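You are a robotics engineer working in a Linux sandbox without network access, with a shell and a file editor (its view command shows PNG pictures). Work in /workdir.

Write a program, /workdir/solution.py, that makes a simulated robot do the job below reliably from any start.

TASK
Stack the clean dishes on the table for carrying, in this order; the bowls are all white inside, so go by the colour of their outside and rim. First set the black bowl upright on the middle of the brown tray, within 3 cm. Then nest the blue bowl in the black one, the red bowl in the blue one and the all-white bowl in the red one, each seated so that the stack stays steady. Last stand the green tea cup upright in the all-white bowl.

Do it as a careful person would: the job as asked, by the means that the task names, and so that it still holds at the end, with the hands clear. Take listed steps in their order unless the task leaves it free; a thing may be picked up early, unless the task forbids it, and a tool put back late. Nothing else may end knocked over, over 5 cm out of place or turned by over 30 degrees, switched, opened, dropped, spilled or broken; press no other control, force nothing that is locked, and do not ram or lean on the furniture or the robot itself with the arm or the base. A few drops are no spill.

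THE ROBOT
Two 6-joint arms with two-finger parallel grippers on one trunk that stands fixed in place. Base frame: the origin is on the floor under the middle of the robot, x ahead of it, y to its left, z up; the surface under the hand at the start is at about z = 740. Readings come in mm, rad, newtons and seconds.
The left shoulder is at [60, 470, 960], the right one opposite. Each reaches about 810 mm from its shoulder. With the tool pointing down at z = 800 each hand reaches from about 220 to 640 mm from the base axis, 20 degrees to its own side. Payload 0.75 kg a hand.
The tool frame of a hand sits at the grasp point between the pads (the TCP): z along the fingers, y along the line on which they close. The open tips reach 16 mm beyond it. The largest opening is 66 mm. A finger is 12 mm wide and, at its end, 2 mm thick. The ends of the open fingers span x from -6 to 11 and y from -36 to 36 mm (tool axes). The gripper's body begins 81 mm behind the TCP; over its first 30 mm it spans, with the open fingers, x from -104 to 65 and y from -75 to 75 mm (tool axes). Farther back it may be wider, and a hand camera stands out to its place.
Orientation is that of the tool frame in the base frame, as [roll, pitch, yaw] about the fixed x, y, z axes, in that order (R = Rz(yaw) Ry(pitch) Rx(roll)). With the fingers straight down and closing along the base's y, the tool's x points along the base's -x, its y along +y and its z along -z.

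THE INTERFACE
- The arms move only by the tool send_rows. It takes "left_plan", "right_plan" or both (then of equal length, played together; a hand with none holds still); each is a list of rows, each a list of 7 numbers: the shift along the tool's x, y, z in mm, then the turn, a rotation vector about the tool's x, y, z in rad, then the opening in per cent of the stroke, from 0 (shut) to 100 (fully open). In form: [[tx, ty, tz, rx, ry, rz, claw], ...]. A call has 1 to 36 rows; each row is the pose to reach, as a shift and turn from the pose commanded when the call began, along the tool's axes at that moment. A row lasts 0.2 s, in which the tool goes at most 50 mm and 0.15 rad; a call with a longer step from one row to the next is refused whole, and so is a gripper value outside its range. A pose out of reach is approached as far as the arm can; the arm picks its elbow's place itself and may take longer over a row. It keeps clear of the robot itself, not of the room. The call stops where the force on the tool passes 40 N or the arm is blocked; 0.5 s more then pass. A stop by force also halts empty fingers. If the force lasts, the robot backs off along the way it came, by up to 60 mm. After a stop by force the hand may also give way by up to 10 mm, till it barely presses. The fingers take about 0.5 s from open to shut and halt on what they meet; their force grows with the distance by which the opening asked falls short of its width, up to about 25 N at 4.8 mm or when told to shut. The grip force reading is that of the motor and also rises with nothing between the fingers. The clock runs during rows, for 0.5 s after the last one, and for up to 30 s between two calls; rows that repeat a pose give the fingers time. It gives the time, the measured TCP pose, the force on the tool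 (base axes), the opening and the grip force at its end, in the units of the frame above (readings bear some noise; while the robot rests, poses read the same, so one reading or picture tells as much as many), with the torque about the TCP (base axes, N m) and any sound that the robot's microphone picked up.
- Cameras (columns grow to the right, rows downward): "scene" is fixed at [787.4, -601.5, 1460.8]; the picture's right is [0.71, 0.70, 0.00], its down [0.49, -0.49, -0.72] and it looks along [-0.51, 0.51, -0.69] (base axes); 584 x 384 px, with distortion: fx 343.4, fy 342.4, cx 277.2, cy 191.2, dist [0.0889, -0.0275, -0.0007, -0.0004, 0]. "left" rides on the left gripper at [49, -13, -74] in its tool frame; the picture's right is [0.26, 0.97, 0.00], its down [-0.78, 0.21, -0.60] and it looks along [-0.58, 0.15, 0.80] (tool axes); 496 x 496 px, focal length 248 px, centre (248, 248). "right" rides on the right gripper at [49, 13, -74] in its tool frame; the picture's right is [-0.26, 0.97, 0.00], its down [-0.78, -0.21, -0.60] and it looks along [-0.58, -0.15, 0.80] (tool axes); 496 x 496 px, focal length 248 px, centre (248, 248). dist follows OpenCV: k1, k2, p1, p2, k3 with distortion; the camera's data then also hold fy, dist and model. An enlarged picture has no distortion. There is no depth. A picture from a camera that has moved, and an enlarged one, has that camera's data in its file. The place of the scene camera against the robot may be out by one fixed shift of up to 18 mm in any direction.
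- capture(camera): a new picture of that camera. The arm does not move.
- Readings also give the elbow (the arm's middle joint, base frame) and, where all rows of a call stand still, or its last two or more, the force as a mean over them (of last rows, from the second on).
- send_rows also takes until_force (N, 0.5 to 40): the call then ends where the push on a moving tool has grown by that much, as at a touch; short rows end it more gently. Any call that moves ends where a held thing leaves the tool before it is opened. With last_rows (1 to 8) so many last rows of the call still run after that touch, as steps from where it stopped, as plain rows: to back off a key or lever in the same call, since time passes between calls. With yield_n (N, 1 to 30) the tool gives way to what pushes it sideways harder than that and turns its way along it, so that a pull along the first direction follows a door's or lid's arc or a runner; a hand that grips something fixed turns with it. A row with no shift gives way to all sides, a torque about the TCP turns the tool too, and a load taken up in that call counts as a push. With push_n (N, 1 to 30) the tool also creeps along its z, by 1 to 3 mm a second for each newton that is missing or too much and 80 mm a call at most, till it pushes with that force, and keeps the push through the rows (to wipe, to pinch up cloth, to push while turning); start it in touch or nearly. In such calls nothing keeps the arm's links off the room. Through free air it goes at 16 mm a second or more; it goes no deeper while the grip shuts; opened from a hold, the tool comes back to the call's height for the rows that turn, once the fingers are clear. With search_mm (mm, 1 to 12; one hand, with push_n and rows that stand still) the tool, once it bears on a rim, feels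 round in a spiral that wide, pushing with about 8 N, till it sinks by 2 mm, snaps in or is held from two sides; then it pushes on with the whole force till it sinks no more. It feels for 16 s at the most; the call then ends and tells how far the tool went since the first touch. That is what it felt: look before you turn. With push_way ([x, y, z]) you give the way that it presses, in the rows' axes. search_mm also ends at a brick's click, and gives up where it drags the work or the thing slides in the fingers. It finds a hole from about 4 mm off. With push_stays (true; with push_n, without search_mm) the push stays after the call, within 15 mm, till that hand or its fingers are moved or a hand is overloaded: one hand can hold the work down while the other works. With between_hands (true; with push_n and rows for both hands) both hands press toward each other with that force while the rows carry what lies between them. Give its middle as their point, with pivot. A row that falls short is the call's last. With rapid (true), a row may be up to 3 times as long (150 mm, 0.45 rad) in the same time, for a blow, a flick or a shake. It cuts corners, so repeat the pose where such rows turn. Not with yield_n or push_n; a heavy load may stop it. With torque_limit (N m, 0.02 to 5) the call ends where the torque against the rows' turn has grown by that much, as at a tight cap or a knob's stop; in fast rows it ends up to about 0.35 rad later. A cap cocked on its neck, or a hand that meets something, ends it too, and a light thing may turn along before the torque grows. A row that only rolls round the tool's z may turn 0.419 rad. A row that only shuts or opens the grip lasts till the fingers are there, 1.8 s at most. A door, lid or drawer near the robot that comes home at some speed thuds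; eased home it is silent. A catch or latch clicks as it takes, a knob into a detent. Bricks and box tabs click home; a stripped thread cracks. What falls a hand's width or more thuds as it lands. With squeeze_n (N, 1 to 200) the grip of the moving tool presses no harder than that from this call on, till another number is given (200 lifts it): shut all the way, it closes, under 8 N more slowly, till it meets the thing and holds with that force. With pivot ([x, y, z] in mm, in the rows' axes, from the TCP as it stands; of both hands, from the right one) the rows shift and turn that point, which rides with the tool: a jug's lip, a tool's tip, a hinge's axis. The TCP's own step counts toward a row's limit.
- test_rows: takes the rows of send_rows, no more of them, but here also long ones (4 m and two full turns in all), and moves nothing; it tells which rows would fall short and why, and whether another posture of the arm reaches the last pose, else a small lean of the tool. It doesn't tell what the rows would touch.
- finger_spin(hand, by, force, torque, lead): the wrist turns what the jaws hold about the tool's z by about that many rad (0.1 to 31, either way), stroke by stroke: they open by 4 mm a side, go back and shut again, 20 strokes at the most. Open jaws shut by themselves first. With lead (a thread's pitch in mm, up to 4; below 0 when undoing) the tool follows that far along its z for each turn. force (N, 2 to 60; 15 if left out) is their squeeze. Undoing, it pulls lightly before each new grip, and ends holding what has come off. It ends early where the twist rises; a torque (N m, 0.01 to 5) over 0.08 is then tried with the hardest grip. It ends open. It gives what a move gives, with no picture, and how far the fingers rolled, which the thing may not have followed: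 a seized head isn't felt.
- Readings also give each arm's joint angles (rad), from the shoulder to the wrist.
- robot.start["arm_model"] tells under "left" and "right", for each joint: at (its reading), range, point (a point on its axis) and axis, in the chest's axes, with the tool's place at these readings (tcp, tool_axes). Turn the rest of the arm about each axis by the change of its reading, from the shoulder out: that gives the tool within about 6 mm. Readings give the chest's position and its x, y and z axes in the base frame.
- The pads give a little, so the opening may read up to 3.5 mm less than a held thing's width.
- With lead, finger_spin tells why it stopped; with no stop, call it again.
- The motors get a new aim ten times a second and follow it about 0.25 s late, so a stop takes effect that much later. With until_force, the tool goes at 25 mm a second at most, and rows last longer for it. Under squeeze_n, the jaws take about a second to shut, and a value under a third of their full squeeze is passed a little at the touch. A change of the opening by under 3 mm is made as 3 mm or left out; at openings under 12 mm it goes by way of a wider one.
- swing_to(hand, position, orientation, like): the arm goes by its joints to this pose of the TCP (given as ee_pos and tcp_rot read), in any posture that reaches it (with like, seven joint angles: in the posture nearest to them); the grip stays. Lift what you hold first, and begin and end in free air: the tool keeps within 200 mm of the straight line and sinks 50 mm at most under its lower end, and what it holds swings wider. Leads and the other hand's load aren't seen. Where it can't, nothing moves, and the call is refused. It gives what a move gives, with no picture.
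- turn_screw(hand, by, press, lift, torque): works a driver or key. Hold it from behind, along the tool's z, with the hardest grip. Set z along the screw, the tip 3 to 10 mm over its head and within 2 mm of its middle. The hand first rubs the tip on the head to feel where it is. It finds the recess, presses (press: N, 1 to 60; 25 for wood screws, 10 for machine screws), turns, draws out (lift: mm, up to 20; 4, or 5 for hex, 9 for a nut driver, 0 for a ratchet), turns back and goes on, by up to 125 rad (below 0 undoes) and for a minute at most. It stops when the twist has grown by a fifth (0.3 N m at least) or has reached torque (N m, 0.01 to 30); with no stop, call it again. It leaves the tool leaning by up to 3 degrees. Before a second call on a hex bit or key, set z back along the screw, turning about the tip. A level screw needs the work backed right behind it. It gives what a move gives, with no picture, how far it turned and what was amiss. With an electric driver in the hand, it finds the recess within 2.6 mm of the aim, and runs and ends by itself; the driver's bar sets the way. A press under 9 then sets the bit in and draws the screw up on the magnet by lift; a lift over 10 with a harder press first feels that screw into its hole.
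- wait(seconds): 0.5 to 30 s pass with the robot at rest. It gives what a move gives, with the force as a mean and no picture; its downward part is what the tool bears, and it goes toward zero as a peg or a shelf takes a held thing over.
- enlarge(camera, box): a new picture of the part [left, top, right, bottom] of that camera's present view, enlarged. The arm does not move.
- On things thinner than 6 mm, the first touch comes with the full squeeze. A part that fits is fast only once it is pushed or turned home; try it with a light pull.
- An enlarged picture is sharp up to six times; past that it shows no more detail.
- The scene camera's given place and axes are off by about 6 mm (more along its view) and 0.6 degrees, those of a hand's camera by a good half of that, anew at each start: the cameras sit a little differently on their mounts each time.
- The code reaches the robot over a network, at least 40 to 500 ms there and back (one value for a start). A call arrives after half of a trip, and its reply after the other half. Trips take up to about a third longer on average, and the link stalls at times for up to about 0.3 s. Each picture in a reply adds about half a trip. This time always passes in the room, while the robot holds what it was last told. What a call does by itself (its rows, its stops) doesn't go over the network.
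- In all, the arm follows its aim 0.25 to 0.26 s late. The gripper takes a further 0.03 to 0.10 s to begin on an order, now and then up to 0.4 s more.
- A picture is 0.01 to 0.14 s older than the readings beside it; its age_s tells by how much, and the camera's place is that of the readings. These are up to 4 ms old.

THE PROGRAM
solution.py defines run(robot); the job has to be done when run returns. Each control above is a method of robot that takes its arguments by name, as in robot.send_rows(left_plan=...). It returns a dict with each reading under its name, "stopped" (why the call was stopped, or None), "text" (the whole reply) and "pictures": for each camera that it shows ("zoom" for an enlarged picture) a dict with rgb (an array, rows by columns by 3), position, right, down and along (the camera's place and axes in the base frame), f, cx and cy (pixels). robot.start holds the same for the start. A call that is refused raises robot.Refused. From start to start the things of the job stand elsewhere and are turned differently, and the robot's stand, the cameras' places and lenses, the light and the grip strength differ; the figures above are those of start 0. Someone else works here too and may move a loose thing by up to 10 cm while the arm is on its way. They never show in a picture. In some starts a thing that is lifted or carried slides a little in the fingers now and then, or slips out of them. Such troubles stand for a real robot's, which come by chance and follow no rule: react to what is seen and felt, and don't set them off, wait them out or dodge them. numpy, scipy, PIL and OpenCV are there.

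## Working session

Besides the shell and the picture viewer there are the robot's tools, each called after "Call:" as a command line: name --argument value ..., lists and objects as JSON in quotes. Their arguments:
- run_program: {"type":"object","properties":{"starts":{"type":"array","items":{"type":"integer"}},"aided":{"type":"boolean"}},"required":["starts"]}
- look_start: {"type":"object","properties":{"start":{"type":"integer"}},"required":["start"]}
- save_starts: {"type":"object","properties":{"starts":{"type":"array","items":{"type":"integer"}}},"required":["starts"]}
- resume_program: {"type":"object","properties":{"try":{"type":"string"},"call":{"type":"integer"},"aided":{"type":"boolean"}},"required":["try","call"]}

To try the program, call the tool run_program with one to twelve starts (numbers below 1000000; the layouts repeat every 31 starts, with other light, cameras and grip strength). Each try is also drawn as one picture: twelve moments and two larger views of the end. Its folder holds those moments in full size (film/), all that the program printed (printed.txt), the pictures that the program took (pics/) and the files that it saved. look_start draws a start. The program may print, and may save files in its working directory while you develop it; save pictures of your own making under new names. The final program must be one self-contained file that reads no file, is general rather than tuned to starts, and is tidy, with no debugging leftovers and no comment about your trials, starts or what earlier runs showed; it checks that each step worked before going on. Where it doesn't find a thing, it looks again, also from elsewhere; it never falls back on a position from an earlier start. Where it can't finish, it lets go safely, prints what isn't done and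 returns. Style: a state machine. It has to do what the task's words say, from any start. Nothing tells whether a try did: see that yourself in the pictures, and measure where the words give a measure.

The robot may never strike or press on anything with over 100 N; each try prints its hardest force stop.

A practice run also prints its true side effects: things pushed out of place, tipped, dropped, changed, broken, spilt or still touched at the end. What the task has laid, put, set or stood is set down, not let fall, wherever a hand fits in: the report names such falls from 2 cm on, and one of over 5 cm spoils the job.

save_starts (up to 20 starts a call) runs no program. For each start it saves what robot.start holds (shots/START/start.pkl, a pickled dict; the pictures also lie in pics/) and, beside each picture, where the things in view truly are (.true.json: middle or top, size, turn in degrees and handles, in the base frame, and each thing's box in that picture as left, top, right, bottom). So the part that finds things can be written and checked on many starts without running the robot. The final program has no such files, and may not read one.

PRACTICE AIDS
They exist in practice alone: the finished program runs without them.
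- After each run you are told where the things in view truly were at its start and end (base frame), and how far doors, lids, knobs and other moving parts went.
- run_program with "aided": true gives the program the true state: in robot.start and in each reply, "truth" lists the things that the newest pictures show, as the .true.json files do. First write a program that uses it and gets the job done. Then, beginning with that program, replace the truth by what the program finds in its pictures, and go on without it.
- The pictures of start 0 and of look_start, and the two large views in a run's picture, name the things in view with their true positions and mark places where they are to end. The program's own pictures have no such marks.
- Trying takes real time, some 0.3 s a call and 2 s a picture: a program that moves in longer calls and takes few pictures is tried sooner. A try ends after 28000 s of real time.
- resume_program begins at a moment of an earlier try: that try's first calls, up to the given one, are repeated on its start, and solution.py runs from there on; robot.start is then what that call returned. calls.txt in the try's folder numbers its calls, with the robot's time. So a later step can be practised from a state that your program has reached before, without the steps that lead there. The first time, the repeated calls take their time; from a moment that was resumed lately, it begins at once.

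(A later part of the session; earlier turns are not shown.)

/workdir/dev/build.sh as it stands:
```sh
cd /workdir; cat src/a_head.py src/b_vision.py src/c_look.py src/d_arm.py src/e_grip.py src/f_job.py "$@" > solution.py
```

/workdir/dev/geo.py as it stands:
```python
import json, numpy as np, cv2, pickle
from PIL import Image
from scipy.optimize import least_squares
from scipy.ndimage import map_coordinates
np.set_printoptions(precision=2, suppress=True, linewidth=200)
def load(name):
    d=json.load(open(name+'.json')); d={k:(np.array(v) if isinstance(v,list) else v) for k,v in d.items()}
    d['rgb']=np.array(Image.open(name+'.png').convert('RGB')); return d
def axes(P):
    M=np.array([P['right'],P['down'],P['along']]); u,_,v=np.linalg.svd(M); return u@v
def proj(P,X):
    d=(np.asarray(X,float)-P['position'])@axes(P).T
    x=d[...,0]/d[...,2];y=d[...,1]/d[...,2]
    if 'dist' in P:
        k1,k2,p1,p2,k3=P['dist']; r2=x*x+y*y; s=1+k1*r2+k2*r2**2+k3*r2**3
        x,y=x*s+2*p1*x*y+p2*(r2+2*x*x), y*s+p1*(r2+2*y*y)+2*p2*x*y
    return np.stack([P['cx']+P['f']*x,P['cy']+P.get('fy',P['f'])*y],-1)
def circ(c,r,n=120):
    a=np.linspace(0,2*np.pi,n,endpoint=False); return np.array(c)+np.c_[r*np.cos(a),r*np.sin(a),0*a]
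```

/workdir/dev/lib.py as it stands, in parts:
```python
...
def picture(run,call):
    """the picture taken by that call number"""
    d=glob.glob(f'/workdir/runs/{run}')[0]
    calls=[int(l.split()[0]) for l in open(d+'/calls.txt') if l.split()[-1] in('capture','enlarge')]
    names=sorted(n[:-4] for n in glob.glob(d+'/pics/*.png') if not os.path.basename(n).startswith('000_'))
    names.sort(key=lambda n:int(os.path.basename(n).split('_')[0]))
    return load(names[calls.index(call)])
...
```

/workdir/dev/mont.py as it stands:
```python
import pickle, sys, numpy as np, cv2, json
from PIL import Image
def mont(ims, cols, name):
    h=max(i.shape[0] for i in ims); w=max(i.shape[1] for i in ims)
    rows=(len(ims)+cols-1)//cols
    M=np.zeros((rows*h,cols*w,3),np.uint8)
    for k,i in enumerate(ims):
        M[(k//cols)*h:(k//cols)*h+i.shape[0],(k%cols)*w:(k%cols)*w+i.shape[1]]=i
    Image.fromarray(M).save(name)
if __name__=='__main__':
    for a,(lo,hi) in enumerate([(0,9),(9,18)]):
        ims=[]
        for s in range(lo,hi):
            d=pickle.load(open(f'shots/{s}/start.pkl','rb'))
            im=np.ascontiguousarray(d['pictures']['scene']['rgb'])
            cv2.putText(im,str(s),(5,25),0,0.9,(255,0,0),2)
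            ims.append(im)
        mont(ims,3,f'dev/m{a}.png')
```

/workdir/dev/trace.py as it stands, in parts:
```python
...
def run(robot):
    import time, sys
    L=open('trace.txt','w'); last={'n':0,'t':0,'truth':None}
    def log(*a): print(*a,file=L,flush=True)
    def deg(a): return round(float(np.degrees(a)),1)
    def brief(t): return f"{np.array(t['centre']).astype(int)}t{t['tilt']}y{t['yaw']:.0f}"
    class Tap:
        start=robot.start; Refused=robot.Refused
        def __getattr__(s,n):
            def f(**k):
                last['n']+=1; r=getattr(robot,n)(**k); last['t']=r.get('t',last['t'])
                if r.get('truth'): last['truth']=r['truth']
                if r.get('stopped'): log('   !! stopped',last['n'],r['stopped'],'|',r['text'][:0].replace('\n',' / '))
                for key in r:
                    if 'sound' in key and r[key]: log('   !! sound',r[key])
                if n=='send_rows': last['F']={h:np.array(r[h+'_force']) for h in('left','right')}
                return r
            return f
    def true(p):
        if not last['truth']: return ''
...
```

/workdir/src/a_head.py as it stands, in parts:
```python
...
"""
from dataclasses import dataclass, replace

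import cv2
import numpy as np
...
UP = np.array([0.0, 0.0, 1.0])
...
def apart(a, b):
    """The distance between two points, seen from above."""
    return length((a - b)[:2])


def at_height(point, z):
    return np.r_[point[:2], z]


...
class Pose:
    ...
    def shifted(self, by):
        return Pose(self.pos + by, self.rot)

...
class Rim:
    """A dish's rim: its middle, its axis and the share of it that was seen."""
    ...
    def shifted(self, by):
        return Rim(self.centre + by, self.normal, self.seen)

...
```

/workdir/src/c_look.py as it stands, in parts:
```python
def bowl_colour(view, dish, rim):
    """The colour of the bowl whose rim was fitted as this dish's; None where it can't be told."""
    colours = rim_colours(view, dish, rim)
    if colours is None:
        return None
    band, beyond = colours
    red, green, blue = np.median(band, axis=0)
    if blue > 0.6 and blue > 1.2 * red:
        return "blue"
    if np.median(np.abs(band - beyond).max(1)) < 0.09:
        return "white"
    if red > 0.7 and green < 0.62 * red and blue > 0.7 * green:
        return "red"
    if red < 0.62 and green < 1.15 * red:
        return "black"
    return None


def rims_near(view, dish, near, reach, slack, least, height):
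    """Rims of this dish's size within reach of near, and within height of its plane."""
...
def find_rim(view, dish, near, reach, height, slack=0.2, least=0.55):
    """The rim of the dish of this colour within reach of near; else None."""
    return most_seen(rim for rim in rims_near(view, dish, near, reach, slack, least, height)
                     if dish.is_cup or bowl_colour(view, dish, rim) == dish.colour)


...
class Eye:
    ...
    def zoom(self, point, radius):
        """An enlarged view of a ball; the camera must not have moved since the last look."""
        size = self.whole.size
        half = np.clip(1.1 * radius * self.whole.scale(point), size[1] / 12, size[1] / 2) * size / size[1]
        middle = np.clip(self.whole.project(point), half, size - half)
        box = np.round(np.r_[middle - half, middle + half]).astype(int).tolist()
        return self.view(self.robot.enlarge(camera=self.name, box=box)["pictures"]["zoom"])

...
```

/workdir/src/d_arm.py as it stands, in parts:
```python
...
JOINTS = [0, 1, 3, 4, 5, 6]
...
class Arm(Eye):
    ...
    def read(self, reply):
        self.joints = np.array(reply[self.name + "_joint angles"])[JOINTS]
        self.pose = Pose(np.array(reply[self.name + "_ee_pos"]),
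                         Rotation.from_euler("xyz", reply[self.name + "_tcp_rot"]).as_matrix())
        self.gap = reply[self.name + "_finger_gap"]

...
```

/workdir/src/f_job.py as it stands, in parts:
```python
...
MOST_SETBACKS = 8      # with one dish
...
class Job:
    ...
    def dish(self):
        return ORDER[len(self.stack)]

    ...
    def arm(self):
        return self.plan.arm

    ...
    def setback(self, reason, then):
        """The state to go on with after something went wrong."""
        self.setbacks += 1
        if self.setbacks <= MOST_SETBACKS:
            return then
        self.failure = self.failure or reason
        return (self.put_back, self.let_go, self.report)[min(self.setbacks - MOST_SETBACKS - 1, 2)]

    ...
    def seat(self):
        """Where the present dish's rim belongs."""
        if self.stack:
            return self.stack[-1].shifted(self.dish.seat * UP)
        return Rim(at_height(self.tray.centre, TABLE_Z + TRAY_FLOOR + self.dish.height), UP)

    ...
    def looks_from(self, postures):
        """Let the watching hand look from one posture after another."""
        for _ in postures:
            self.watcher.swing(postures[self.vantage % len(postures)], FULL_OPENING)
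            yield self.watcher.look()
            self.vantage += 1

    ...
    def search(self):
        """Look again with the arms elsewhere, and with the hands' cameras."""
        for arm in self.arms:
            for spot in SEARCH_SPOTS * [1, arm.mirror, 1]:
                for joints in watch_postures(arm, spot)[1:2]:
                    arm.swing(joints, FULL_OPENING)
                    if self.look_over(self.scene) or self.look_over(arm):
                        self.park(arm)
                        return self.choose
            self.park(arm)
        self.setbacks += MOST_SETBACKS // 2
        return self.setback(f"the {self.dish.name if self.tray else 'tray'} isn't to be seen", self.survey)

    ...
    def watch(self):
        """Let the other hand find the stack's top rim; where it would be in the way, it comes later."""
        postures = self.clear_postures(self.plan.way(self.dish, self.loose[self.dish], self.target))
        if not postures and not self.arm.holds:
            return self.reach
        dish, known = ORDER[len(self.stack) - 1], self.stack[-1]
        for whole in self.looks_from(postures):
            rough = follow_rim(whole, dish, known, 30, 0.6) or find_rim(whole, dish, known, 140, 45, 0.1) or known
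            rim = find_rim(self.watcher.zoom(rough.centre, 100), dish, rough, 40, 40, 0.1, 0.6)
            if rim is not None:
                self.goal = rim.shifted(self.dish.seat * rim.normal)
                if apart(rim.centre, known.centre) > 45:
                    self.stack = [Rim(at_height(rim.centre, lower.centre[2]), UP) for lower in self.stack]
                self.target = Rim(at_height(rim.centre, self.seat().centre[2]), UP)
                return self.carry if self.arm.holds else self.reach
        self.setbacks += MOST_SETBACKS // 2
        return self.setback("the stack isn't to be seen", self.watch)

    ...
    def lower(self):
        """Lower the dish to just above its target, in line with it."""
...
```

```bash
cd /workdir && python3 - <<'E'
p='src/c_look.py'; s=open(p).read()
s=s.replace('''    if blue > 0.6 and blue > 1.2 * red:
        return "blue"
    if np.median(np.abs(band - beyond).max(1)) < 0.09:
        return "white"
''','''    if np.median(np.abs(band - beyond).max(1)) < 0.09:
        return "white"
    if blue > 0.6 and blue > 1.2 * red:
        return "blue"
''')
open(p,'w').write(s)
p='src/f_job.py'; s=open(p).read()
old=s[s.index("        for whole in self.looks_from(postures):"):s.index("        self.setbacks += MOST_SETBACKS // 2\n        return self.setback(\"the stack isn't to be seen\"")]
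new='''        for whole in self.looks_from(postures):
            for rough in chain(rims_near(whole, dish, known, 140, 0.1, 0.5, 45), [known]):
                rim = find_rim(self.watcher.zoom(rough.centre, 100), dish, rough, 40, 40, 0.1, 0.6)
                if rim is not None:
                    self.goal = rim.shifted(self.dish.seat * rim.normal)
                    if apart(rim.centre, known.centre) > 45:
                        self.stack = [Rim(at_height(rim.centre, lower.centre[2]), UP) for lower in self.stack]
                    self.target = Rim(at_height(rim.centre, self.seat().centre[2]), UP)
                    return self.carry if self.arm.holds else self.reach
'''
s=s.replace(old,new); open(p,'w').write(s)
p='src/a_head.py'; s=open(p).read()
s=s.replace("from dataclasses import dataclass, replace\n","from dataclasses import dataclass, replace\nfrom itertools import chain\n"); open(p,'w').write(s)
p='dev/trace.py'; s=open(p).read()
s=s.replace("""for h in('left','right')}
""","""for h in('left','right')}
                if n=='send_rows':
                    h=list(k)[0][:-5]; print(last['n'],h,*r[h+'_force'],*np.array(r[h+'_joint angles'])[JOINTS],r[h+'_finger_gap'],len(k[h+'_plan']),file=FL,flush=True)
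""").replace("L=open('trace.txt','w');","L=open('trace.txt','w'); FL=open('forces.txt','w');")
open(p,'w').write(s)
E
sh dev/build.sh dev/trace.py; python3 -c "import solution"
```

```text
(no output)
```

Call:
run_program --starts '[2,4,5,6,9,10,11,12]' --aided true

```text
start 2: the program ran to its end; ended at 359 s after 443 calls; force stops 0; side effects: bowl tipped; picture: runs/013_start2/film.png
truly, at the start (base frame, mm): rice bowl middle [275.0, 237.0, 771.0], turned -141.0 degrees; guest room tray middle [358.0, -52.0, 750.0], turned -94.0 degrees; rice bowl middle [334.0, -349.0, 771.0], turned 76.0 degrees; rice bowl middle [468.0, 229.0, 771.0], turned -143.0 degrees; rice bowl middle [511.0, -300.0, 771.0], turned 75.0 degrees; tea cup middle [620.0, -117.0, 778.0], turned 78.0 degrees; drink can middle [720.0, 150.0, 801.0], turned -60.0 degrees
truly, at the end (base frame, mm): rice bowl middle [361.0, -32.0, 775.0], turned 151.0 degrees; guest room tray middle [358.0, -55.0, 750.0], turned -94.0 degrees; rice bowl middle [352.0, -146.0, 782.0], turned 97.0 degrees; rice bowl middle [468.0, 229.0, 771.0], turned -143.0 degrees; rice bowl middle [511.0, -300.0, 771.0], turned 75.0 degrees; tea cup middle [620.0, -117.0, 778.0], turned 78.0 degrees
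setback @21 black: a move was stopped (stopped in row 13 (left hand): the held thing left the tool; the commanded pose is now the measured one)
setback @83 blue: the fingers don't get round the blue bowl's rim
setback @104 blue: a move was stopped (stopped in row 21 (right hand): the held thing left the tool; the commanded pose is now the measured one)
setback @108 blue: the blue bowl isn't seated
setback @276 blue: the blue bowl isn't to be seen
setback @443 blue: the blue bowl isn't to be seen
Not done, as the blue bowl isn't to be seen: blue bowl, red bowl, all-white bowl, green tea cup not stacked.

start 4: the program ran to its end; ended at 332 s after 224 calls; force stops 0; side effects: none; picture: runs/013_start4/film.png
truly, at the start (base frame, mm): rice bowl middle [315.0, 346.0, 771.0], turned -174.0 degrees; guest room tray middle [325.0, 47.0, 750.0], turned -93.0 degrees; rice bowl middle [310.0, -235.0, 771.0], turned -79.0 degrees; rice bowl middle [614.0, 279.0, 771.0], turned 131.0 degrees; rice bowl middle [492.0, -206.0, 771.0], turned -20.0 degrees; tea cup middle [576.0, 104.0, 778.0], turned -89.0 degrees
truly, at the end (base frame, mm): rice bowl middle [327.0, 44.0, 775.0], turned 64.0 degrees; guest room tray middle [325.0, 46.0, 750.0], turned -93.0 degrees; rice bowl middle [327.0, 44.0, 788.0], turned 28.0 degrees; rice bowl middle [327.0, 44.0, 801.0], turned 100.0 degrees; rice bowl middle [328.0, 44.0, 823.0], turned 83.0 degrees; tea cup middle [328.0, 43.0, 841.0], turned -82.0 degrees
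setback @92 red: the fingers don't get round the red bowl's rim
setback @148 white: a move was stopped (stopped in row 5 (right hand): the held thing left the tool; the commanded pose is now the measured one)
setback @152 white: the all-white bowl isn't seated
Done: the four bowls are nested on the tray and the cup stands in the top one.

start 5: the program ran to its end; ended at 331 s after 202 calls; force stops 0; side effects: none; picture: runs/013_start5/film.png
truly, at the start (base frame, mm): rice bowl middle [263.0, 190.0, 771.0], turned -86.0 degrees; guest room tray middle [319.0, -100.0, 750.0], turned -90.0 degrees; rice bowl middle [288.0, -339.0, 771.0], turned 69.0 degrees; rice bowl middle [425.0, 168.0, 771.0], turned -46.0 degrees; rice bowl middle [477.0, -393.0, 771.0], turned -19.0 degrees; tea cup middle [618.0, -172.0, 778.0], turned 108.0 degrees; drink can middle [720.0, 100.0, 801.0], turned -60.0 degrees
truly, at the end (base frame, mm): rice bowl middle [326.0, -98.0, 775.0], turned -37.0 degrees; guest room tray middle [319.0, -101.0, 750.0], turned -90.0 degrees; rice bowl middle [326.0, -98.0, 794.0], turned -173.0 degrees; rice bowl middle [326.0, -98.0, 807.0], turned -137.0 degrees; rice bowl middle [326.0, -98.0, 821.0], turned 79.0 degrees; tea cup middle [325.0, -97.0, 839.0], turned 104.0 degrees
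Done: the four bowls are nested on the tray and the cup stands in the top one.

start 6: the program ran to its end; ended at 341 s after 195 calls; force stops 0; side effects: none; picture: runs/013_start6/film.png
truly, at the start (base frame, mm): rice bowl middle [276.0, 376.0, 771.0], turned 63.0 degrees; guest room tray middle [318.0, 100.0, 750.0], turned -90.0 degrees; rice bowl middle [283.0, -185.0, 771.0], turned 123.0 degrees; rice bowl middle [565.0, 275.0, 771.0], turned 155.0 degrees; rice bowl middle [506.0, -26.0, 771.0], turned -65.0 degrees; tea cup middle [583.0, 132.0, 778.0], turned 153.0 degrees; drink can middle [720.0, 300.0, 801.0], turned -60.0 degrees; desk bell middle [718.0, -160.0, 771.0], turned -90.0 degrees
truly, at the end (base frame, mm): rice bowl middle [318.0, 89.0, 775.0], turned -171.0 degrees; guest room tray middle [318.0, 100.0, 750.0], turned -90.0 degrees; rice bowl middle [318.0, 89.0, 788.0], turned 81.0 degrees; rice bowl middle [318.0, 88.0, 808.0], turned 144.0 degrees; rice bowl middle [319.0, 88.0, 830.0], turned -53.0 degrees; tea cup middle [318.0, 87.0, 848.0], turned 162.0 degrees
Done: the four bowls are nested on the tray and the cup stands in the top one.

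start 9: the program ran to its end; ended at 286 s after 193 calls; force stops 0; side effects: none; picture: runs/013_start9/film.png
truly, at the start (base frame, mm): rice bowl middle [397.0, 177.0, 771.0], turned -170.0 degrees; guest room tray middle [321.0, -87.0, 750.0], turned -92.0 degrees; rice bowl middle [341.0, -338.0, 771.0], turned 162.0 degrees; rice bowl middle [590.0, 165.0, 771.0], turned 111.0 degrees; rice bowl middle [641.0, -285.0, 771.0], turned -151.0 degrees; tea cup middle [594.0, -118.0, 778.0], turned -143.0 degrees; drink can middle [720.0, 100.0, 801.0], turned -60.0 degrees
truly, at the end (base frame, mm): rice bowl middle [328.0, -90.0, 775.0], turned 98.0 degrees; guest room tray middle [322.0, -89.0, 750.0], turned -92.0 degrees; rice bowl middle [328.0, -90.0, 788.0], turned -82.0 degrees; rice bowl middle [328.0, -90.0, 801.0], turned 62.0 degrees; rice bowl middle [328.0, -90.0, 815.0], turned -118.0 degrees; tea cup middle [328.0, -89.0, 833.0], turned -147.0 degrees
Done: the four bowls are nested on the tray and the cup stands in the top one.

start 10: the program ran to its end; ended at 324 s after 202 calls; force stops 0; side effects: none; picture: runs/013_start10/film.png
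truly, at the start (base frame, mm): rice bowl middle [298.0, 211.0, 771.0], turned -91.0 degrees; guest room tray middle [380.0, -72.0, 750.0], turned -2.0 degrees; rice bowl middle [399.0, -323.0, 771.0], turned -168.0 degrees; rice bowl middle [550.0, 196.0, 771.0], turned 132.0 degrees; rice bowl middle [627.0, -250.0, 771.0], turned 179.0 degrees; tea cup middle [628.0, -84.0, 778.0], turned 178.0 degrees
truly, at the end (base frame, mm): rice bowl middle [386.0, -71.0, 775.0], turned -48.0 degrees; guest room tray middle [380.0, -72.0, 750.0], turned -2.0 degrees; rice bowl middle [386.0, -71.0, 788.0], turned -84.0 degrees; rice bowl middle [386.0, -71.0, 801.0], turned 96.0 degrees; rice bowl middle [386.0, -71.0, 815.0], turned -156.0 degrees; tea cup middle [388.0, -70.0, 833.0], turned -105.0 degrees
Done: the four bowls are nested on the tray and the cup stands in the top one.

start 11: the program ran to its end; ended at 288 s after 220 calls; force stops 0; side effects: none; picture: runs/013_start11/film.png
truly, at the start (base frame, mm): rice bowl middle [309.0, 161.0, 771.0], turned -165.0 degrees; guest room tray middle [287.0, -72.0, 750.0], turned 89.0 degrees; rice bowl middle [295.0, -379.0, 771.0], turned 108.0 degrees; rice bowl middle [504.0, 96.0, 771.0], turned 33.0 degrees; rice bowl middle [500.0, -401.0, 771.0], turned -174.0 degrees; tea cup middle [508.0, -204.0, 778.0], turned -127.0 degrees; desk bell middle [702.0, -360.0, 771.0], turned -90.0 degrees
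truly, at the end (base frame, mm): rice bowl middle [286.0, -80.0, 775.0], turned -130.0 degrees; guest room tray middle [287.0, -73.0, 750.0], turned 89.0 degrees; rice bowl middle [286.0, -80.0, 788.0], turned -130.0 degrees; rice bowl middle [286.0, -80.0, 802.0], turned 14.0 degrees; rice bowl middle [286.0, -80.0, 820.0], turned -65.0 degrees; tea cup middle [286.0, -79.0, 838.0], turned -100.0 degrees
setback @39 black: the black bowl doesn't come in line
Done: the four bowls are nested on the tray and the cup stands in the top one.

start 12: the program ran to its end; ended at 295 s after 203 calls; force stops 0; side effects: none; picture: runs/013_start12/film.png
truly, at the start (base frame, mm): rice bowl middle [300.0, 219.0, 771.0], turned 77.0 degrees; guest room tray middle [314.0, -38.0, 750.0], turned -82.0 degrees; rice bowl middle [313.0, -323.0, 771.0], turned 26.0 degrees; rice bowl middle [541.0, 119.0, 771.0], turned -172.0 degrees; rice bowl middle [571.0, -281.0, 771.0], turned 90.0 degrees; tea cup middle [590.0, -154.0, 778.0], turned 71.0 degrees; drink can middle [720.0, 150.0, 801.0], turned -60.0 degrees
truly, at the end (base frame, mm): rice bowl middle [322.0, -44.0, 775.0], turned -34.0 degrees; guest room tray middle [314.0, -38.0, 750.0], turned -82.0 degrees; rice bowl middle [322.0, -44.0, 788.0], turned 146.0 degrees; rice bowl middle [322.0, -44.0, 807.0], turned 174.0 degrees; rice bowl middle [322.0, -43.0, 828.0], turned 148.0 degrees; tea cup middle [322.0, -43.0, 846.0], turned 74.0 degrees
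Done: the four bowls are nested on the tray and the cup stands in the top one.
```

```bash
cd /workdir; grep -v find_dishes runs/013_start2/trace.txt | cut -c1-200 | head -90; grep -n -B12 -A3 "SETBACK" runs/013_start11/trace.txt | cut -c1-200;  grep -n -B8 -A3 "SETBACK" runs/013_start4/trace.txt | cut -c1-200
```

```text
offsets [array([ 5. , -1.8, -1.7]), array([ 1.8,  0.6, -0.3])]
SURVEY #0 t0
CHOOSE #9 t9
    black left az 41/119 f-1 p0.00 c0.2 tray [350.8 -52.2 760. ] cans [array([712., 160., 862.])] shift [ 0.   0.  -3.8]
REACH #9 t9
   #11 reach black [273. 258. 789.] d[  6.  22. -15.] n5.3 s0.92  TRUE [275 237 771]t0y-141
STRADDLE #11 t16
   #13 straddle black [270. 246. 791.] d[ -3. -12.   2.] n4.2 s0.74 togo [-10.4 -10.8  30.4] TRUE [275 237 771]t0y-141
   #15 straddle black [271. 246. 792.] d[ 1. -0.  0.] n4.3 s0.78 togo [-3.1  0.8 26.8] TRUE [275 237 771]t0y-141
   #17 straddle black [270. 243. 793.] d[-1. -3.  1.] n3.9 s0.60 togo [-1.8 -2.9  1.1] TRUE [275 237 771]t0y-141
PINCH #17 t23
   F [2.6 0.3 8.4] gap 3.8 z 799.3
LIFT #18 t25
   #20 feel_dish black [266. 251. 812.] d[-3.  9. -1.] n2.6 s0.51 gap 3.5 bite 9.7 [ 11.1 -51.4  20.7] [  3.6 -15.4 -55.1] TRUE [271 243 790]t3y-150
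CARRY #20 t26
   !! stopped 21 stopped in row 13 (left hand): the held thing left the tool; the commanded pose is now the measured one | 
   SETBACK a move was stopped (stopped in row 13 (left hand): the held thing left the tool; the commanded pose is now the measured one)
RECOVER #21 t30
SURVEY #24 t38
CHOOSE #31 t38
    black left az 196/119 f1 p0.00 c0.2 tray [350.8 -52.2 760. ] cans [array([712., 160., 862.])] shift [ 0.   0.  -3.6]
REACH #31 t38
   #33 reach black [355. 212. 810.] d[27.  1.  8.] n5.3 s0.85  TRUE [337 211 771]t0y-146
STRADDLE #33 t44
   #35 straddle black [346. 203. 805.] d[-9. -9. -5.] n4.4 s0.83 togo [-7.4 -9.3 29.7] TRUE [337 211 771]t0y-146
   #37 straddle black [345. 202. 806.] d[-0. -1.  1.] n4.6 s0.75 togo [-2.2  6.  27.8] TRUE [337 211 771]t0y-146
   #39 straddle black [343. 201. 805.] d[-2. -1. -1.] n4.3 s0.78 togo [-1.5 -3.5  0.1] TRUE [337 211 771]t0y-146
   #41 straddle black [343. 201. 804.] d[-0.  0. -0.] n4.3 s0.76 togo [ 0.3  1.9 -0.1] TRUE [337 211 771]t0y-146
PINCH #41 t52
   F [-2.5  7.9  3.9] gap 3.4 z 804.2
LIFT #42 t54
   #44 feel_dish black [340. 203. 821.] d[-4.  2. -2.] n4.0 s0.65 gap 3.4 bite 10.6 [ 7.1 50.5 19.6] [  0.7  16.  -55. ] TRUE [333 211 787]t1y-144
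CARRY #44 t56
   #46 feel_dish black [368. -55. 880.] d[-0.  0.  0.] n4.6 s0.67 gap 3.4 bite 11.5 [ 7.1 50.3 19.4] [  0.8  16.8 -54.8] TRUE [368 -52 855]t0y139
AIM #46 t63
   #49 sight black [365. -50. 887.] d[ 7. -6.  7.] n1.1 s0.68 above 81.6 aside [14.  2.] tilt 1.1 F [-10.1  17.1  -3.4] TRUE [369 -52 855]t0y139
LOWER #49 t63
   #51 sight black [355. -47. 829.] d[ 6.  5. -1.] n1.3 s0.73 above 24.4 aside [4.6 5.7] tilt 1.3 F [ 1.9 -2.1  4. ] TRUE [361 -48 797]t2y139
   #53 sight black [350. -52. 815.] d[ 1. -0. -2.] n0.4 s0.74 above 9.9 aside [-0.5  0. ] tilt 0.4 F [ 0.7 -0.3  4.3] TRUE [356 -53 784]t1y140
SET_DOWN #53 t68
   F [ 1.6 -6.  -0.7] gap 3.4 z 803.1
RELEASE #58 t74
SURVEY #62 t84
CHOOSE #69 t84
    blue left az 196/119 f1 p0.00 c0.2 tray [349.8 -52.3 760. ] cans [array([712., 160., 862.])] shift [ 0.   0.  -2.9]
SURVEY #69 t84
CHOOSE #74 t84
    blue right az -245/-125 f-1 p0.00 c0.6 tray [349.8 -52.3 760. ] cans [array([720., 160., 862.])] shift [ 0.   0.  -1.7]
WATCH #74 t84
   #77 watch black [363. -45. 789.] d[ 1. -2. -2.] n4.5 s0.89  TRUE [359 -56 775]t0y140
REACH #77 t93
   #79 reach blue [ 340. -358.  805.] d[  4. -16.  -3.] n3.3 s0.87  TRUE [ 334 -349  771]t0y76
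STRADDLE #79 t97
   #81 straddle blue NONE  TRUE [ 369 -311  771]t0y78
   SETBACK the fingers don't get round the blue bowl's rim
SURVEY #83 t104
CHOOSE #91 t111
    blue right az -212/-125 f-1 p0.00 c0.6 tray [349.8 -52.3 760. ] cans [array([720., 160., 862.])] shift [ 0.   0.  -1.6]
WATCH #91 t111
   #94 watch black [363. -45. 790.] d[ 1. -2. -3.] n4.4 s0.91  TRUE [359 -56 775]t0y140
REACH #94 t117
   #96 reach blue [ 375. -319.  803.] d[  5. -14.  -4.] n3.4 s0.83  TRUE [ 369 -311  771]t0y78
STRADDLE #96 t120
   #98 straddle blue [ 375. -314.  802.] d[-0.  4. -1.] n3.3 s0.73 togo [-5.   2.1 31.1] TRUE [ 369 -311  771]t0y78
   #100 straddle blue [ 376. -313.  802.] d[ 1.  2. -0.] n3.2 s0.65 togo [-2.3  0.2 -1. ] TRUE [ 369 -311  771]t0y78
PINCH #100 t125
   F [1.1 5.2 9.7] gap 5.0 z 802.2
LIFT #101 t127
   #103 feel_dish blue [ 374. -313.  819.] d[ 1.  3. -1.] n3.8 s0.56 gap 5.0 bite 12.6 [ -0.5 -51.4  18.4] [ -0.6 -16.5 -54.9] TRUE [ 368 -310  789]t1y80
CARRY #103 t128
   !! stopped 104 stopped in row 21 (right hand): the held thing left the tool; the commanded pose is now the measured one | 
   SETBACK a move was stopped (stopped in row 21 (right hand): the held thing left the tool; the commanded pose is now the measured one)
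RECOVER #104 t134
CHECK #107 t141
   #108 check blue NONE  TRUE [361 -32 775]t0y151
   SETBACK the blue bowl isn't seated
SURVEY #108 t141
SEARCH #118 t145
   SETBACK the blue bowl isn't to be seen
SURVEY #276 t255
SEARCH #285 t255
   SETBACK the blue bowl isn't to be seen
REPORT #443 t358
END ['bowl[361 -32 775]t0y151', 'tray[358 -55 750]t0y-94', 'bowl[ 352 -146  782]t51y97', 'bowl[468 229 771]t0y-143', 'bowl[ 511 -300  771]t0y75', ' cup[ 620 -117  778]t0y78']
20-CARRY #20 t27
21-   #22 feel_dish black [285. -79. 855.] d[-0. -1. -1.] n5.7 s0.27 gap 3.7 bite 8.8 [ 10.9 -52.3  20.6] [  0.4 -14.4 -55.5] TRUE [280 -79 822]t0y-125
22-AIM #22 t34
23-   #25 sight black [294. -52. 880.] d[31. 19. 25.] n1.9 s0.62 above 74.7 aside [20.2 14.7] tilt 1.9 F [-7.9 18.4 -2.5] TRUE [280 -79 822]t0y-125
24-LOWER #25 t34
25-   #27 sight black NONE  TRUE [255 -97 775]t2y-125
26-   #29 sight black [268. -80. 833.] d[-7. -8.  4.] n3.4 s0.62 above 27.6 aside [ -5.2 -13.6] tilt 3.4 F [-5.1 17.  11.4] TRUE [ 257 -109  777]t5y-125
27-   #31 sight black NONE  TRUE [266 -93 775]t2y-125
28-   #33 sight black [258. -87. 813.] d[-18. -15. -18.] n5.1 s0.68 above 8.2 aside [-15.1 -20.2] tilt 5.1 F [-6.  18.6 20.3] TRUE [ 266 -100  777]t6y-125
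29-   #35 sight black [281. -59. 829.] d[10.  5.  2.] n4.4 s0.66 above 24.4 aside [7.4 7.2] tilt 4.4 F [ -1.1   1.8 -10.8] TRUE [282 -73 787]t3y-125
30-   #37 sight black [260. -74. 826.] d[-9. -6. -7.] n1.1 s0.65 above 20.9 aside [-13.1  -7.9] tilt 1.1 F [  9.1 -20.7  -7.3] TRUE [269 -84 791]t1y-125
31-   #39 sight black [277. -61. 834.] d[4. 3. 2.] n0.9 s0.65 above 29.1 aside [3.7 5.8] tilt 0.9 F [  4.8 -12.4  -9.3] TRUE [283 -72 796]t0y-125
32:   SETBACK the black bowl doesn't come in line
33-RECOVER #39 t49
34-   #41 feel_dish black [290. -73. 860.] d[-1.  0.  1.] n4.6 s0.26 gap 3.7 bite 10.1 [ 11.3 -52.2  19.4] [ -0.6 -14.8 -55.4] TRUE [286 -74 827]t1y-125
35-CARRY #41 t51
71-CHOOSE #83 t112
72-    red left az 162/123 f1 p0.00 c0.3 tray [323.1  54.5 760. ] cans [array([768., 240., 862.])] shift [0.  0.  3.2]
73-WATCH #83 t112
74-   #86 watch blue [321.  26. 805.] d[-0.  0.  1.] n2.9 s0.90  TRUE [327  43 788]t0y28 [327  43 775]t0y64
75-REACH #86 t117
76-   #88 reach red [611. 279. 797.] d[ 1. -8. -3.] n0.6 s0.88  TRUE [614 279 771]t0y131
77-STRADDLE #88 t122
78-   #90 straddle red NONE  TRUE [667 300 771]t0y132
79:   SETBACK the fingers don't get round the red bowl's rim
80-SURVEY #92 t130
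81-   #96 find_dishes white [ 489. -197.  803.] d[ -5.   1. -13.] n0.4 s0.87  TRUE [ 492 -206  771]t0y-20
82-   #97 find_dishes red [663. 308. 799.] d[ -4.   9. -16.] n0.5 s0.94  TRUE [667 300 771]t0y132
--
121-   #142 straddle white [ 495. -218.  797.] d[1. 1. 1.] n1.4 s0.51 togo [-3.1 -5.5 -3.1] TRUE [ 492 -206  771]t0y-20
122-   #144 straddle white [ 494. -217.  797.] d[-0.  0.  0.] n1.5 s0.60 togo [0.8 1.2 0.2] TRUE [ 492 -206  771]t0y-20
123-PINCH #144 t212
124-   F [-10.   -9.2   4.3] gap 3.4 z 803.9
125-LIFT #145 t214
126-   #147 feel_dish white [ 491. -213.  809.] d[-0.  6. -1.] n4.9 s0.49 gap 3.4 bite 10.5 [ -1.2 -50.8  20.4] [ -2.7 -16.4 -54.9] TRUE [ 488 -204  783]t4y-14
127-CARRY #147 t216
128-   !! stopped 148 stopped in row 5 (right hand): the held thing left the tool; the commanded pose is now the measured one | 
129:   SETBACK a move was stopped (stopped in row 5 (right hand): the held thing left the tool; the commanded pose is now the measured one)
130-RECOVER #148 t218
131-CHECK #151 t226
132-   #152 check white NONE  TRUE [327  43 801]t0y100 [327  43 788]t0y28
133:   SETBACK the all-white bowl isn't seated
134-SURVEY #152 t226
135-   #155 find_dishes white [ 452. -197.  804.] d[ -5.   0. -11.] n0.2 s0.81  TRUE [ 455 -206  771]t0y-14
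136-   #156 find_dishes green [572. 114. 814.] d[-11.  12. -15.] n0.9 s0.97  TRUE [576 104 778]t0y-89
```

View /workdir/runs/013_start2/film.png

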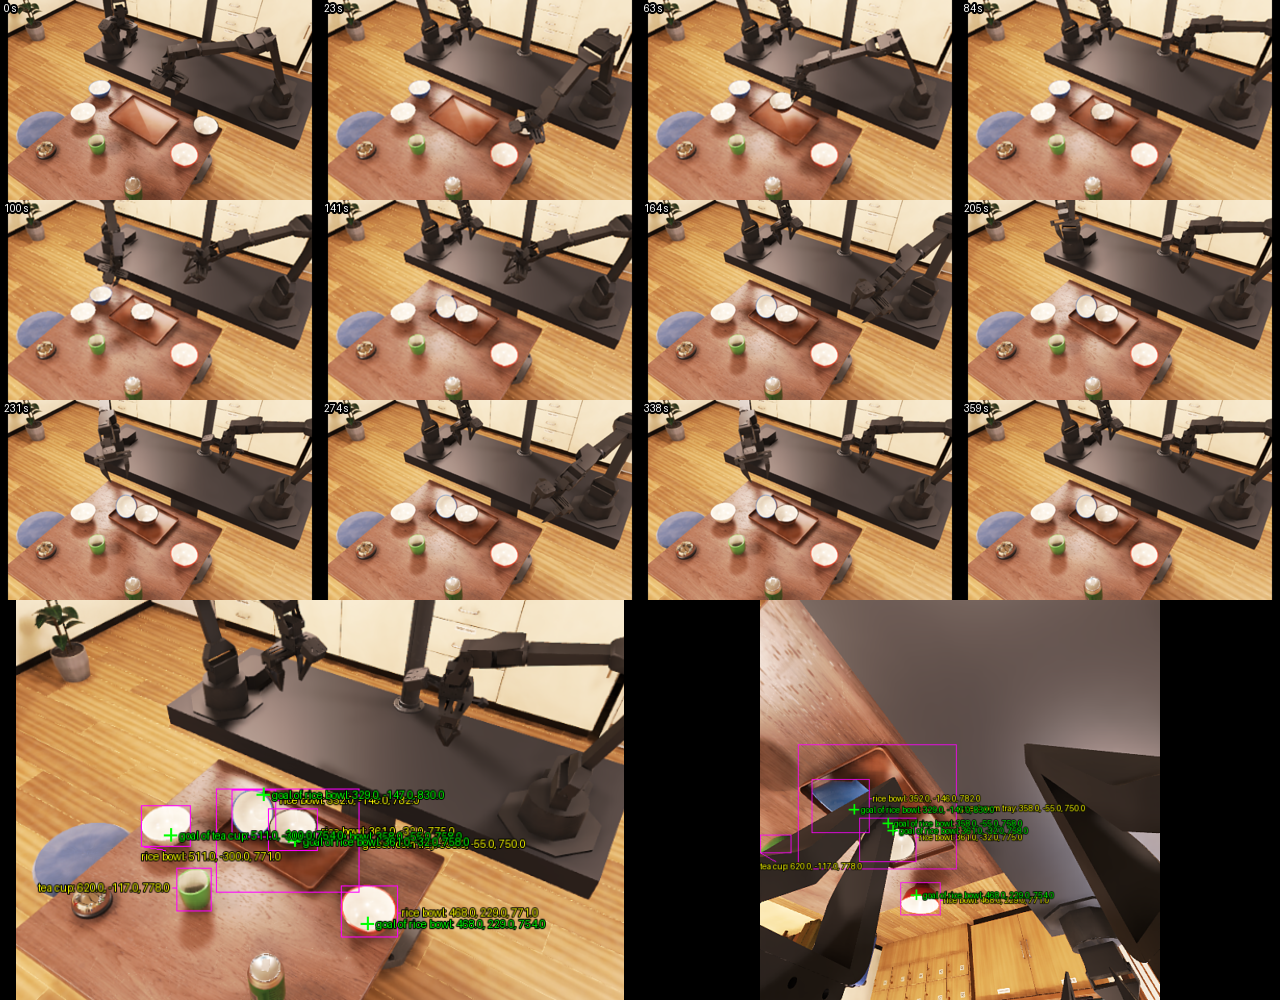

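```bash
cd /workdir/dev && python3 -c "
from lib import *
ims=[]
for run,c in [('013_start11',k) for k in (22,25,27,29,33,39)]+[('013_start2',k) for k in (108,109,110,111,112,113)]:
    p=picture(run,c); im=p['rgb']; im=cv2.resize(im,(500,500*im.shape[0]//im.shape[1]))[:330]; im=np.ascontiguousarray(im); cv2.putText(im,str(c),(4,18),0,.6,(0,255,0),2); ims.append(im)
mont(ims,3,'m.png')"; sed -n 8,20p ../runs/013_start11/trace.txt | cut -c1-200;  sed -n 34,48p ../runs/013_start11/trace.txt | cut -c1-200
```

```text
CHOOSE #9 t9
    black left az 68/112 f-1 p0.00 c0.3 tray [273.5 -66.5 760. ] cans [array([672., 128., 862.])] shift [ 0.   0.  -0.9]
REACH #9 t9
   #11 reach black [314. 145. 811.] d[ 17. -22.   8.] n5.1 s0.84  TRUE [309 161 771]t0y-165
STRADDLE #11 t16
   #13 straddle black [317. 155. 807.] d[ 3. 10. -5.] n3.7 s0.82 togo [-2.9  9.9 31.3] TRUE [309 161 771]t0y-165
   #15 straddle black [318. 155. 807.] d[ 1. -0.  0.] n3.8 s0.65 togo [-2.6 -3.2 27.7] TRUE [309 161 771]t0y-165
   #17 straddle black [318. 158. 806.] d[-0.  2. -1.] n3.3 s0.46 togo [2.3 2.9 0.7] TRUE [309 161 771]t0y-165
PINCH #17 t23
   F [-7.4  4.6  2.5] gap 3.7 z 807.3
LIFT #18 t25
   #20 feel_dish black [308. 160. 821.] d[-4. -1.  2.] n3.4 s0.28 gap 3.7 bite 11.8 [ 10.6 -52.   19.5] [  2.2 -16.4 -54.9] TRUE [300 164 785]t1y-169
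CARRY #20 t27
   #41 feel_dish black [290. -73. 860.] d[-1.  0.  1.] n4.6 s0.26 gap 3.7 bite 10.1 [ 11.3 -52.2  19.4] [ -0.6 -14.8 -55.4] TRUE [286 -74 827]t1y-125
CARRY #41 t51
   #43 feel_dish black [274. -76. 821.] d[-0.  0.  0.] n2.6 s0.26 gap 3.7 bite 10.9 [ 11.3 -52.   19. ] [ -0.6 -15.3 -55.2] TRUE [270 -75 789]t3y-125
AIM #43 t54
   #46 sight black [271. -61. 835.] d[8. 3. 7.] n4.5 s0.62 above 29.6 aside [-2.5  6. ] tilt 4.5 F [-6.9 18.6  0.7] TRUE [270 -76 790]t3y-125
LOWER #46 t54
   #48 sight black [262. -78. 809.] d[-14. -10. -12.] n1.9 s0.66 above 4.4 aside [-11.4 -11.8] tilt 1.9 F [ 2.4 -5.8 10.4] TRUE [272 -88 776]t2y-125
   #50 sight black [278. -65. 837.] d[5. 4. 0.] n0.3 s0.69 above 31.7 aside [4.2 1.8] tilt 0.3 F [ -1.2   1.6 -12. ] TRUE [286 -75 801]t1y-125
   #52 sight black [268. -68. 813.] d[-3. -3. -0.] n0.7 s0.65 above 8.1 aside [-5. -2.] tilt 0.7 F [ 2.4 -3.3  4.5] TRUE [277 -78 778]t0y-126
   #54 sight black [271. -66. 810.] d[-2. -2. -3.] n0.5 s0.62 above 5.0 aside [-2.4  0.5] tilt 0.5 F [  7.3 -16.9  -7.9] TRUE [282 -74 777]t0y-125
SET_DOWN #54 t62
   F [  5.6 -12.3  -5.3] gap 3.3 z 808.8
RELEASE #58 t67
SURVEY #62 t78
   #64 find_dishes red [490. 103. 800.] d[-12.  -8. -16.] n0.6 s0.97  TRUE [504  96 771]t0y33Traceback (most recent call last):
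  File "<string>", line 5, in <module>
    p=picture(run,c); im=p['rgb']; im=cv2.resize(im,(500,500*im.shape[0]//im.shape[1]))[:330]; im=np.ascontiguousarray(im); cv2.putText(im,str(c),(4,18),0,.6,(0,255,0),2); ims.append(im)
  File "/workdir/dev/lib.py", line 20, in picture
    return load(names[calls.index(call)])
                      ~~~~~~~~~~~^^^^^^
ValueError: 109 is not in list
```

View /workdir/dev/m.png

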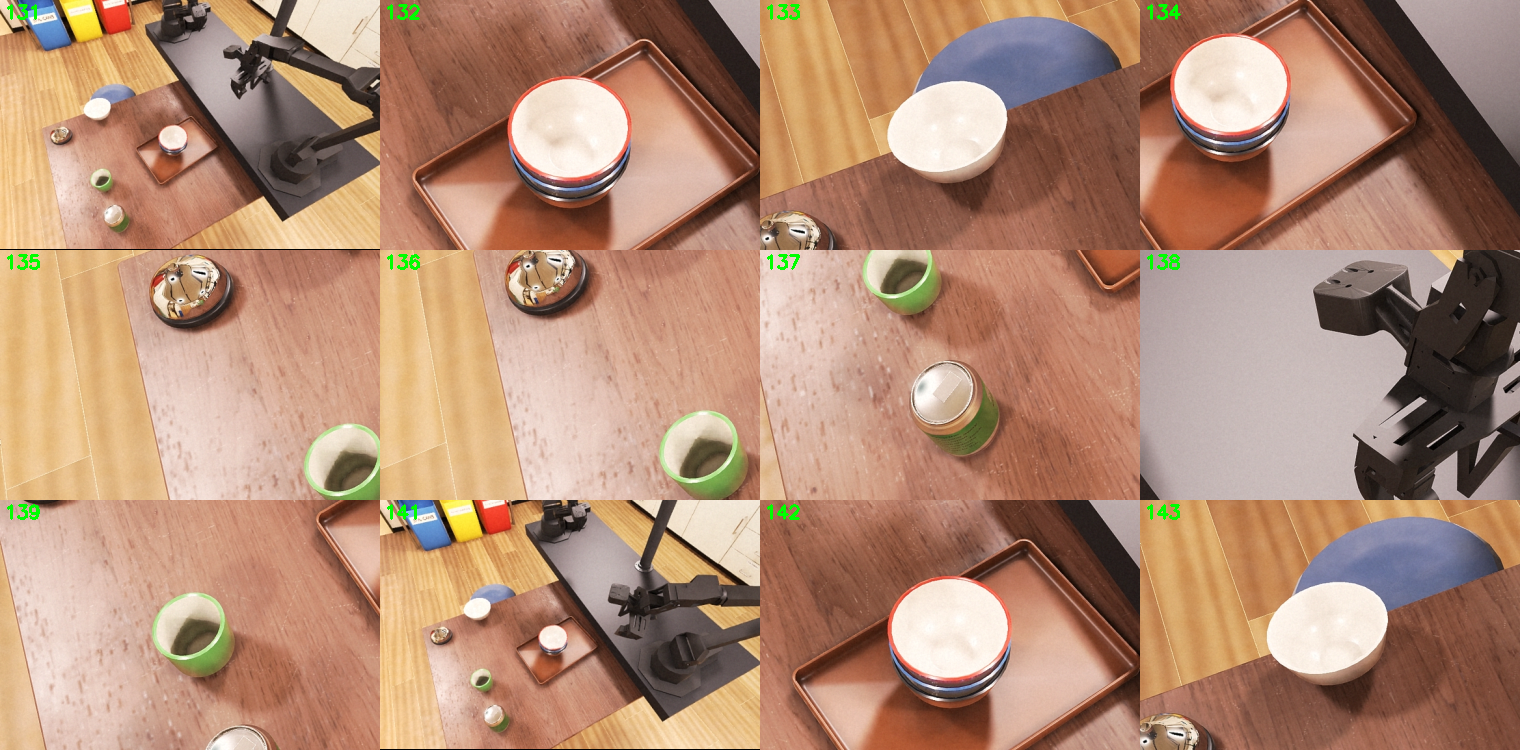

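```bash
cd /workdir/dev && python3 -c "
from lib import *
ims=[]
for run,c in [('013_start11',k) for k in (22,25,27,29,33,39)]+[('013_start2',k) for k in (108,110,111,112,113,114)]:
    p=picture(run,c); im=p['rgb']; im=cv2.resize(im,(500,330)); im=np.ascontiguousarray(im); cv2.putText(im,str(c),(4,18),0,.6,(0,255,0),2); ims.append(im)
mont(ims,3,'m.png')"
```

```text
(no output)
```

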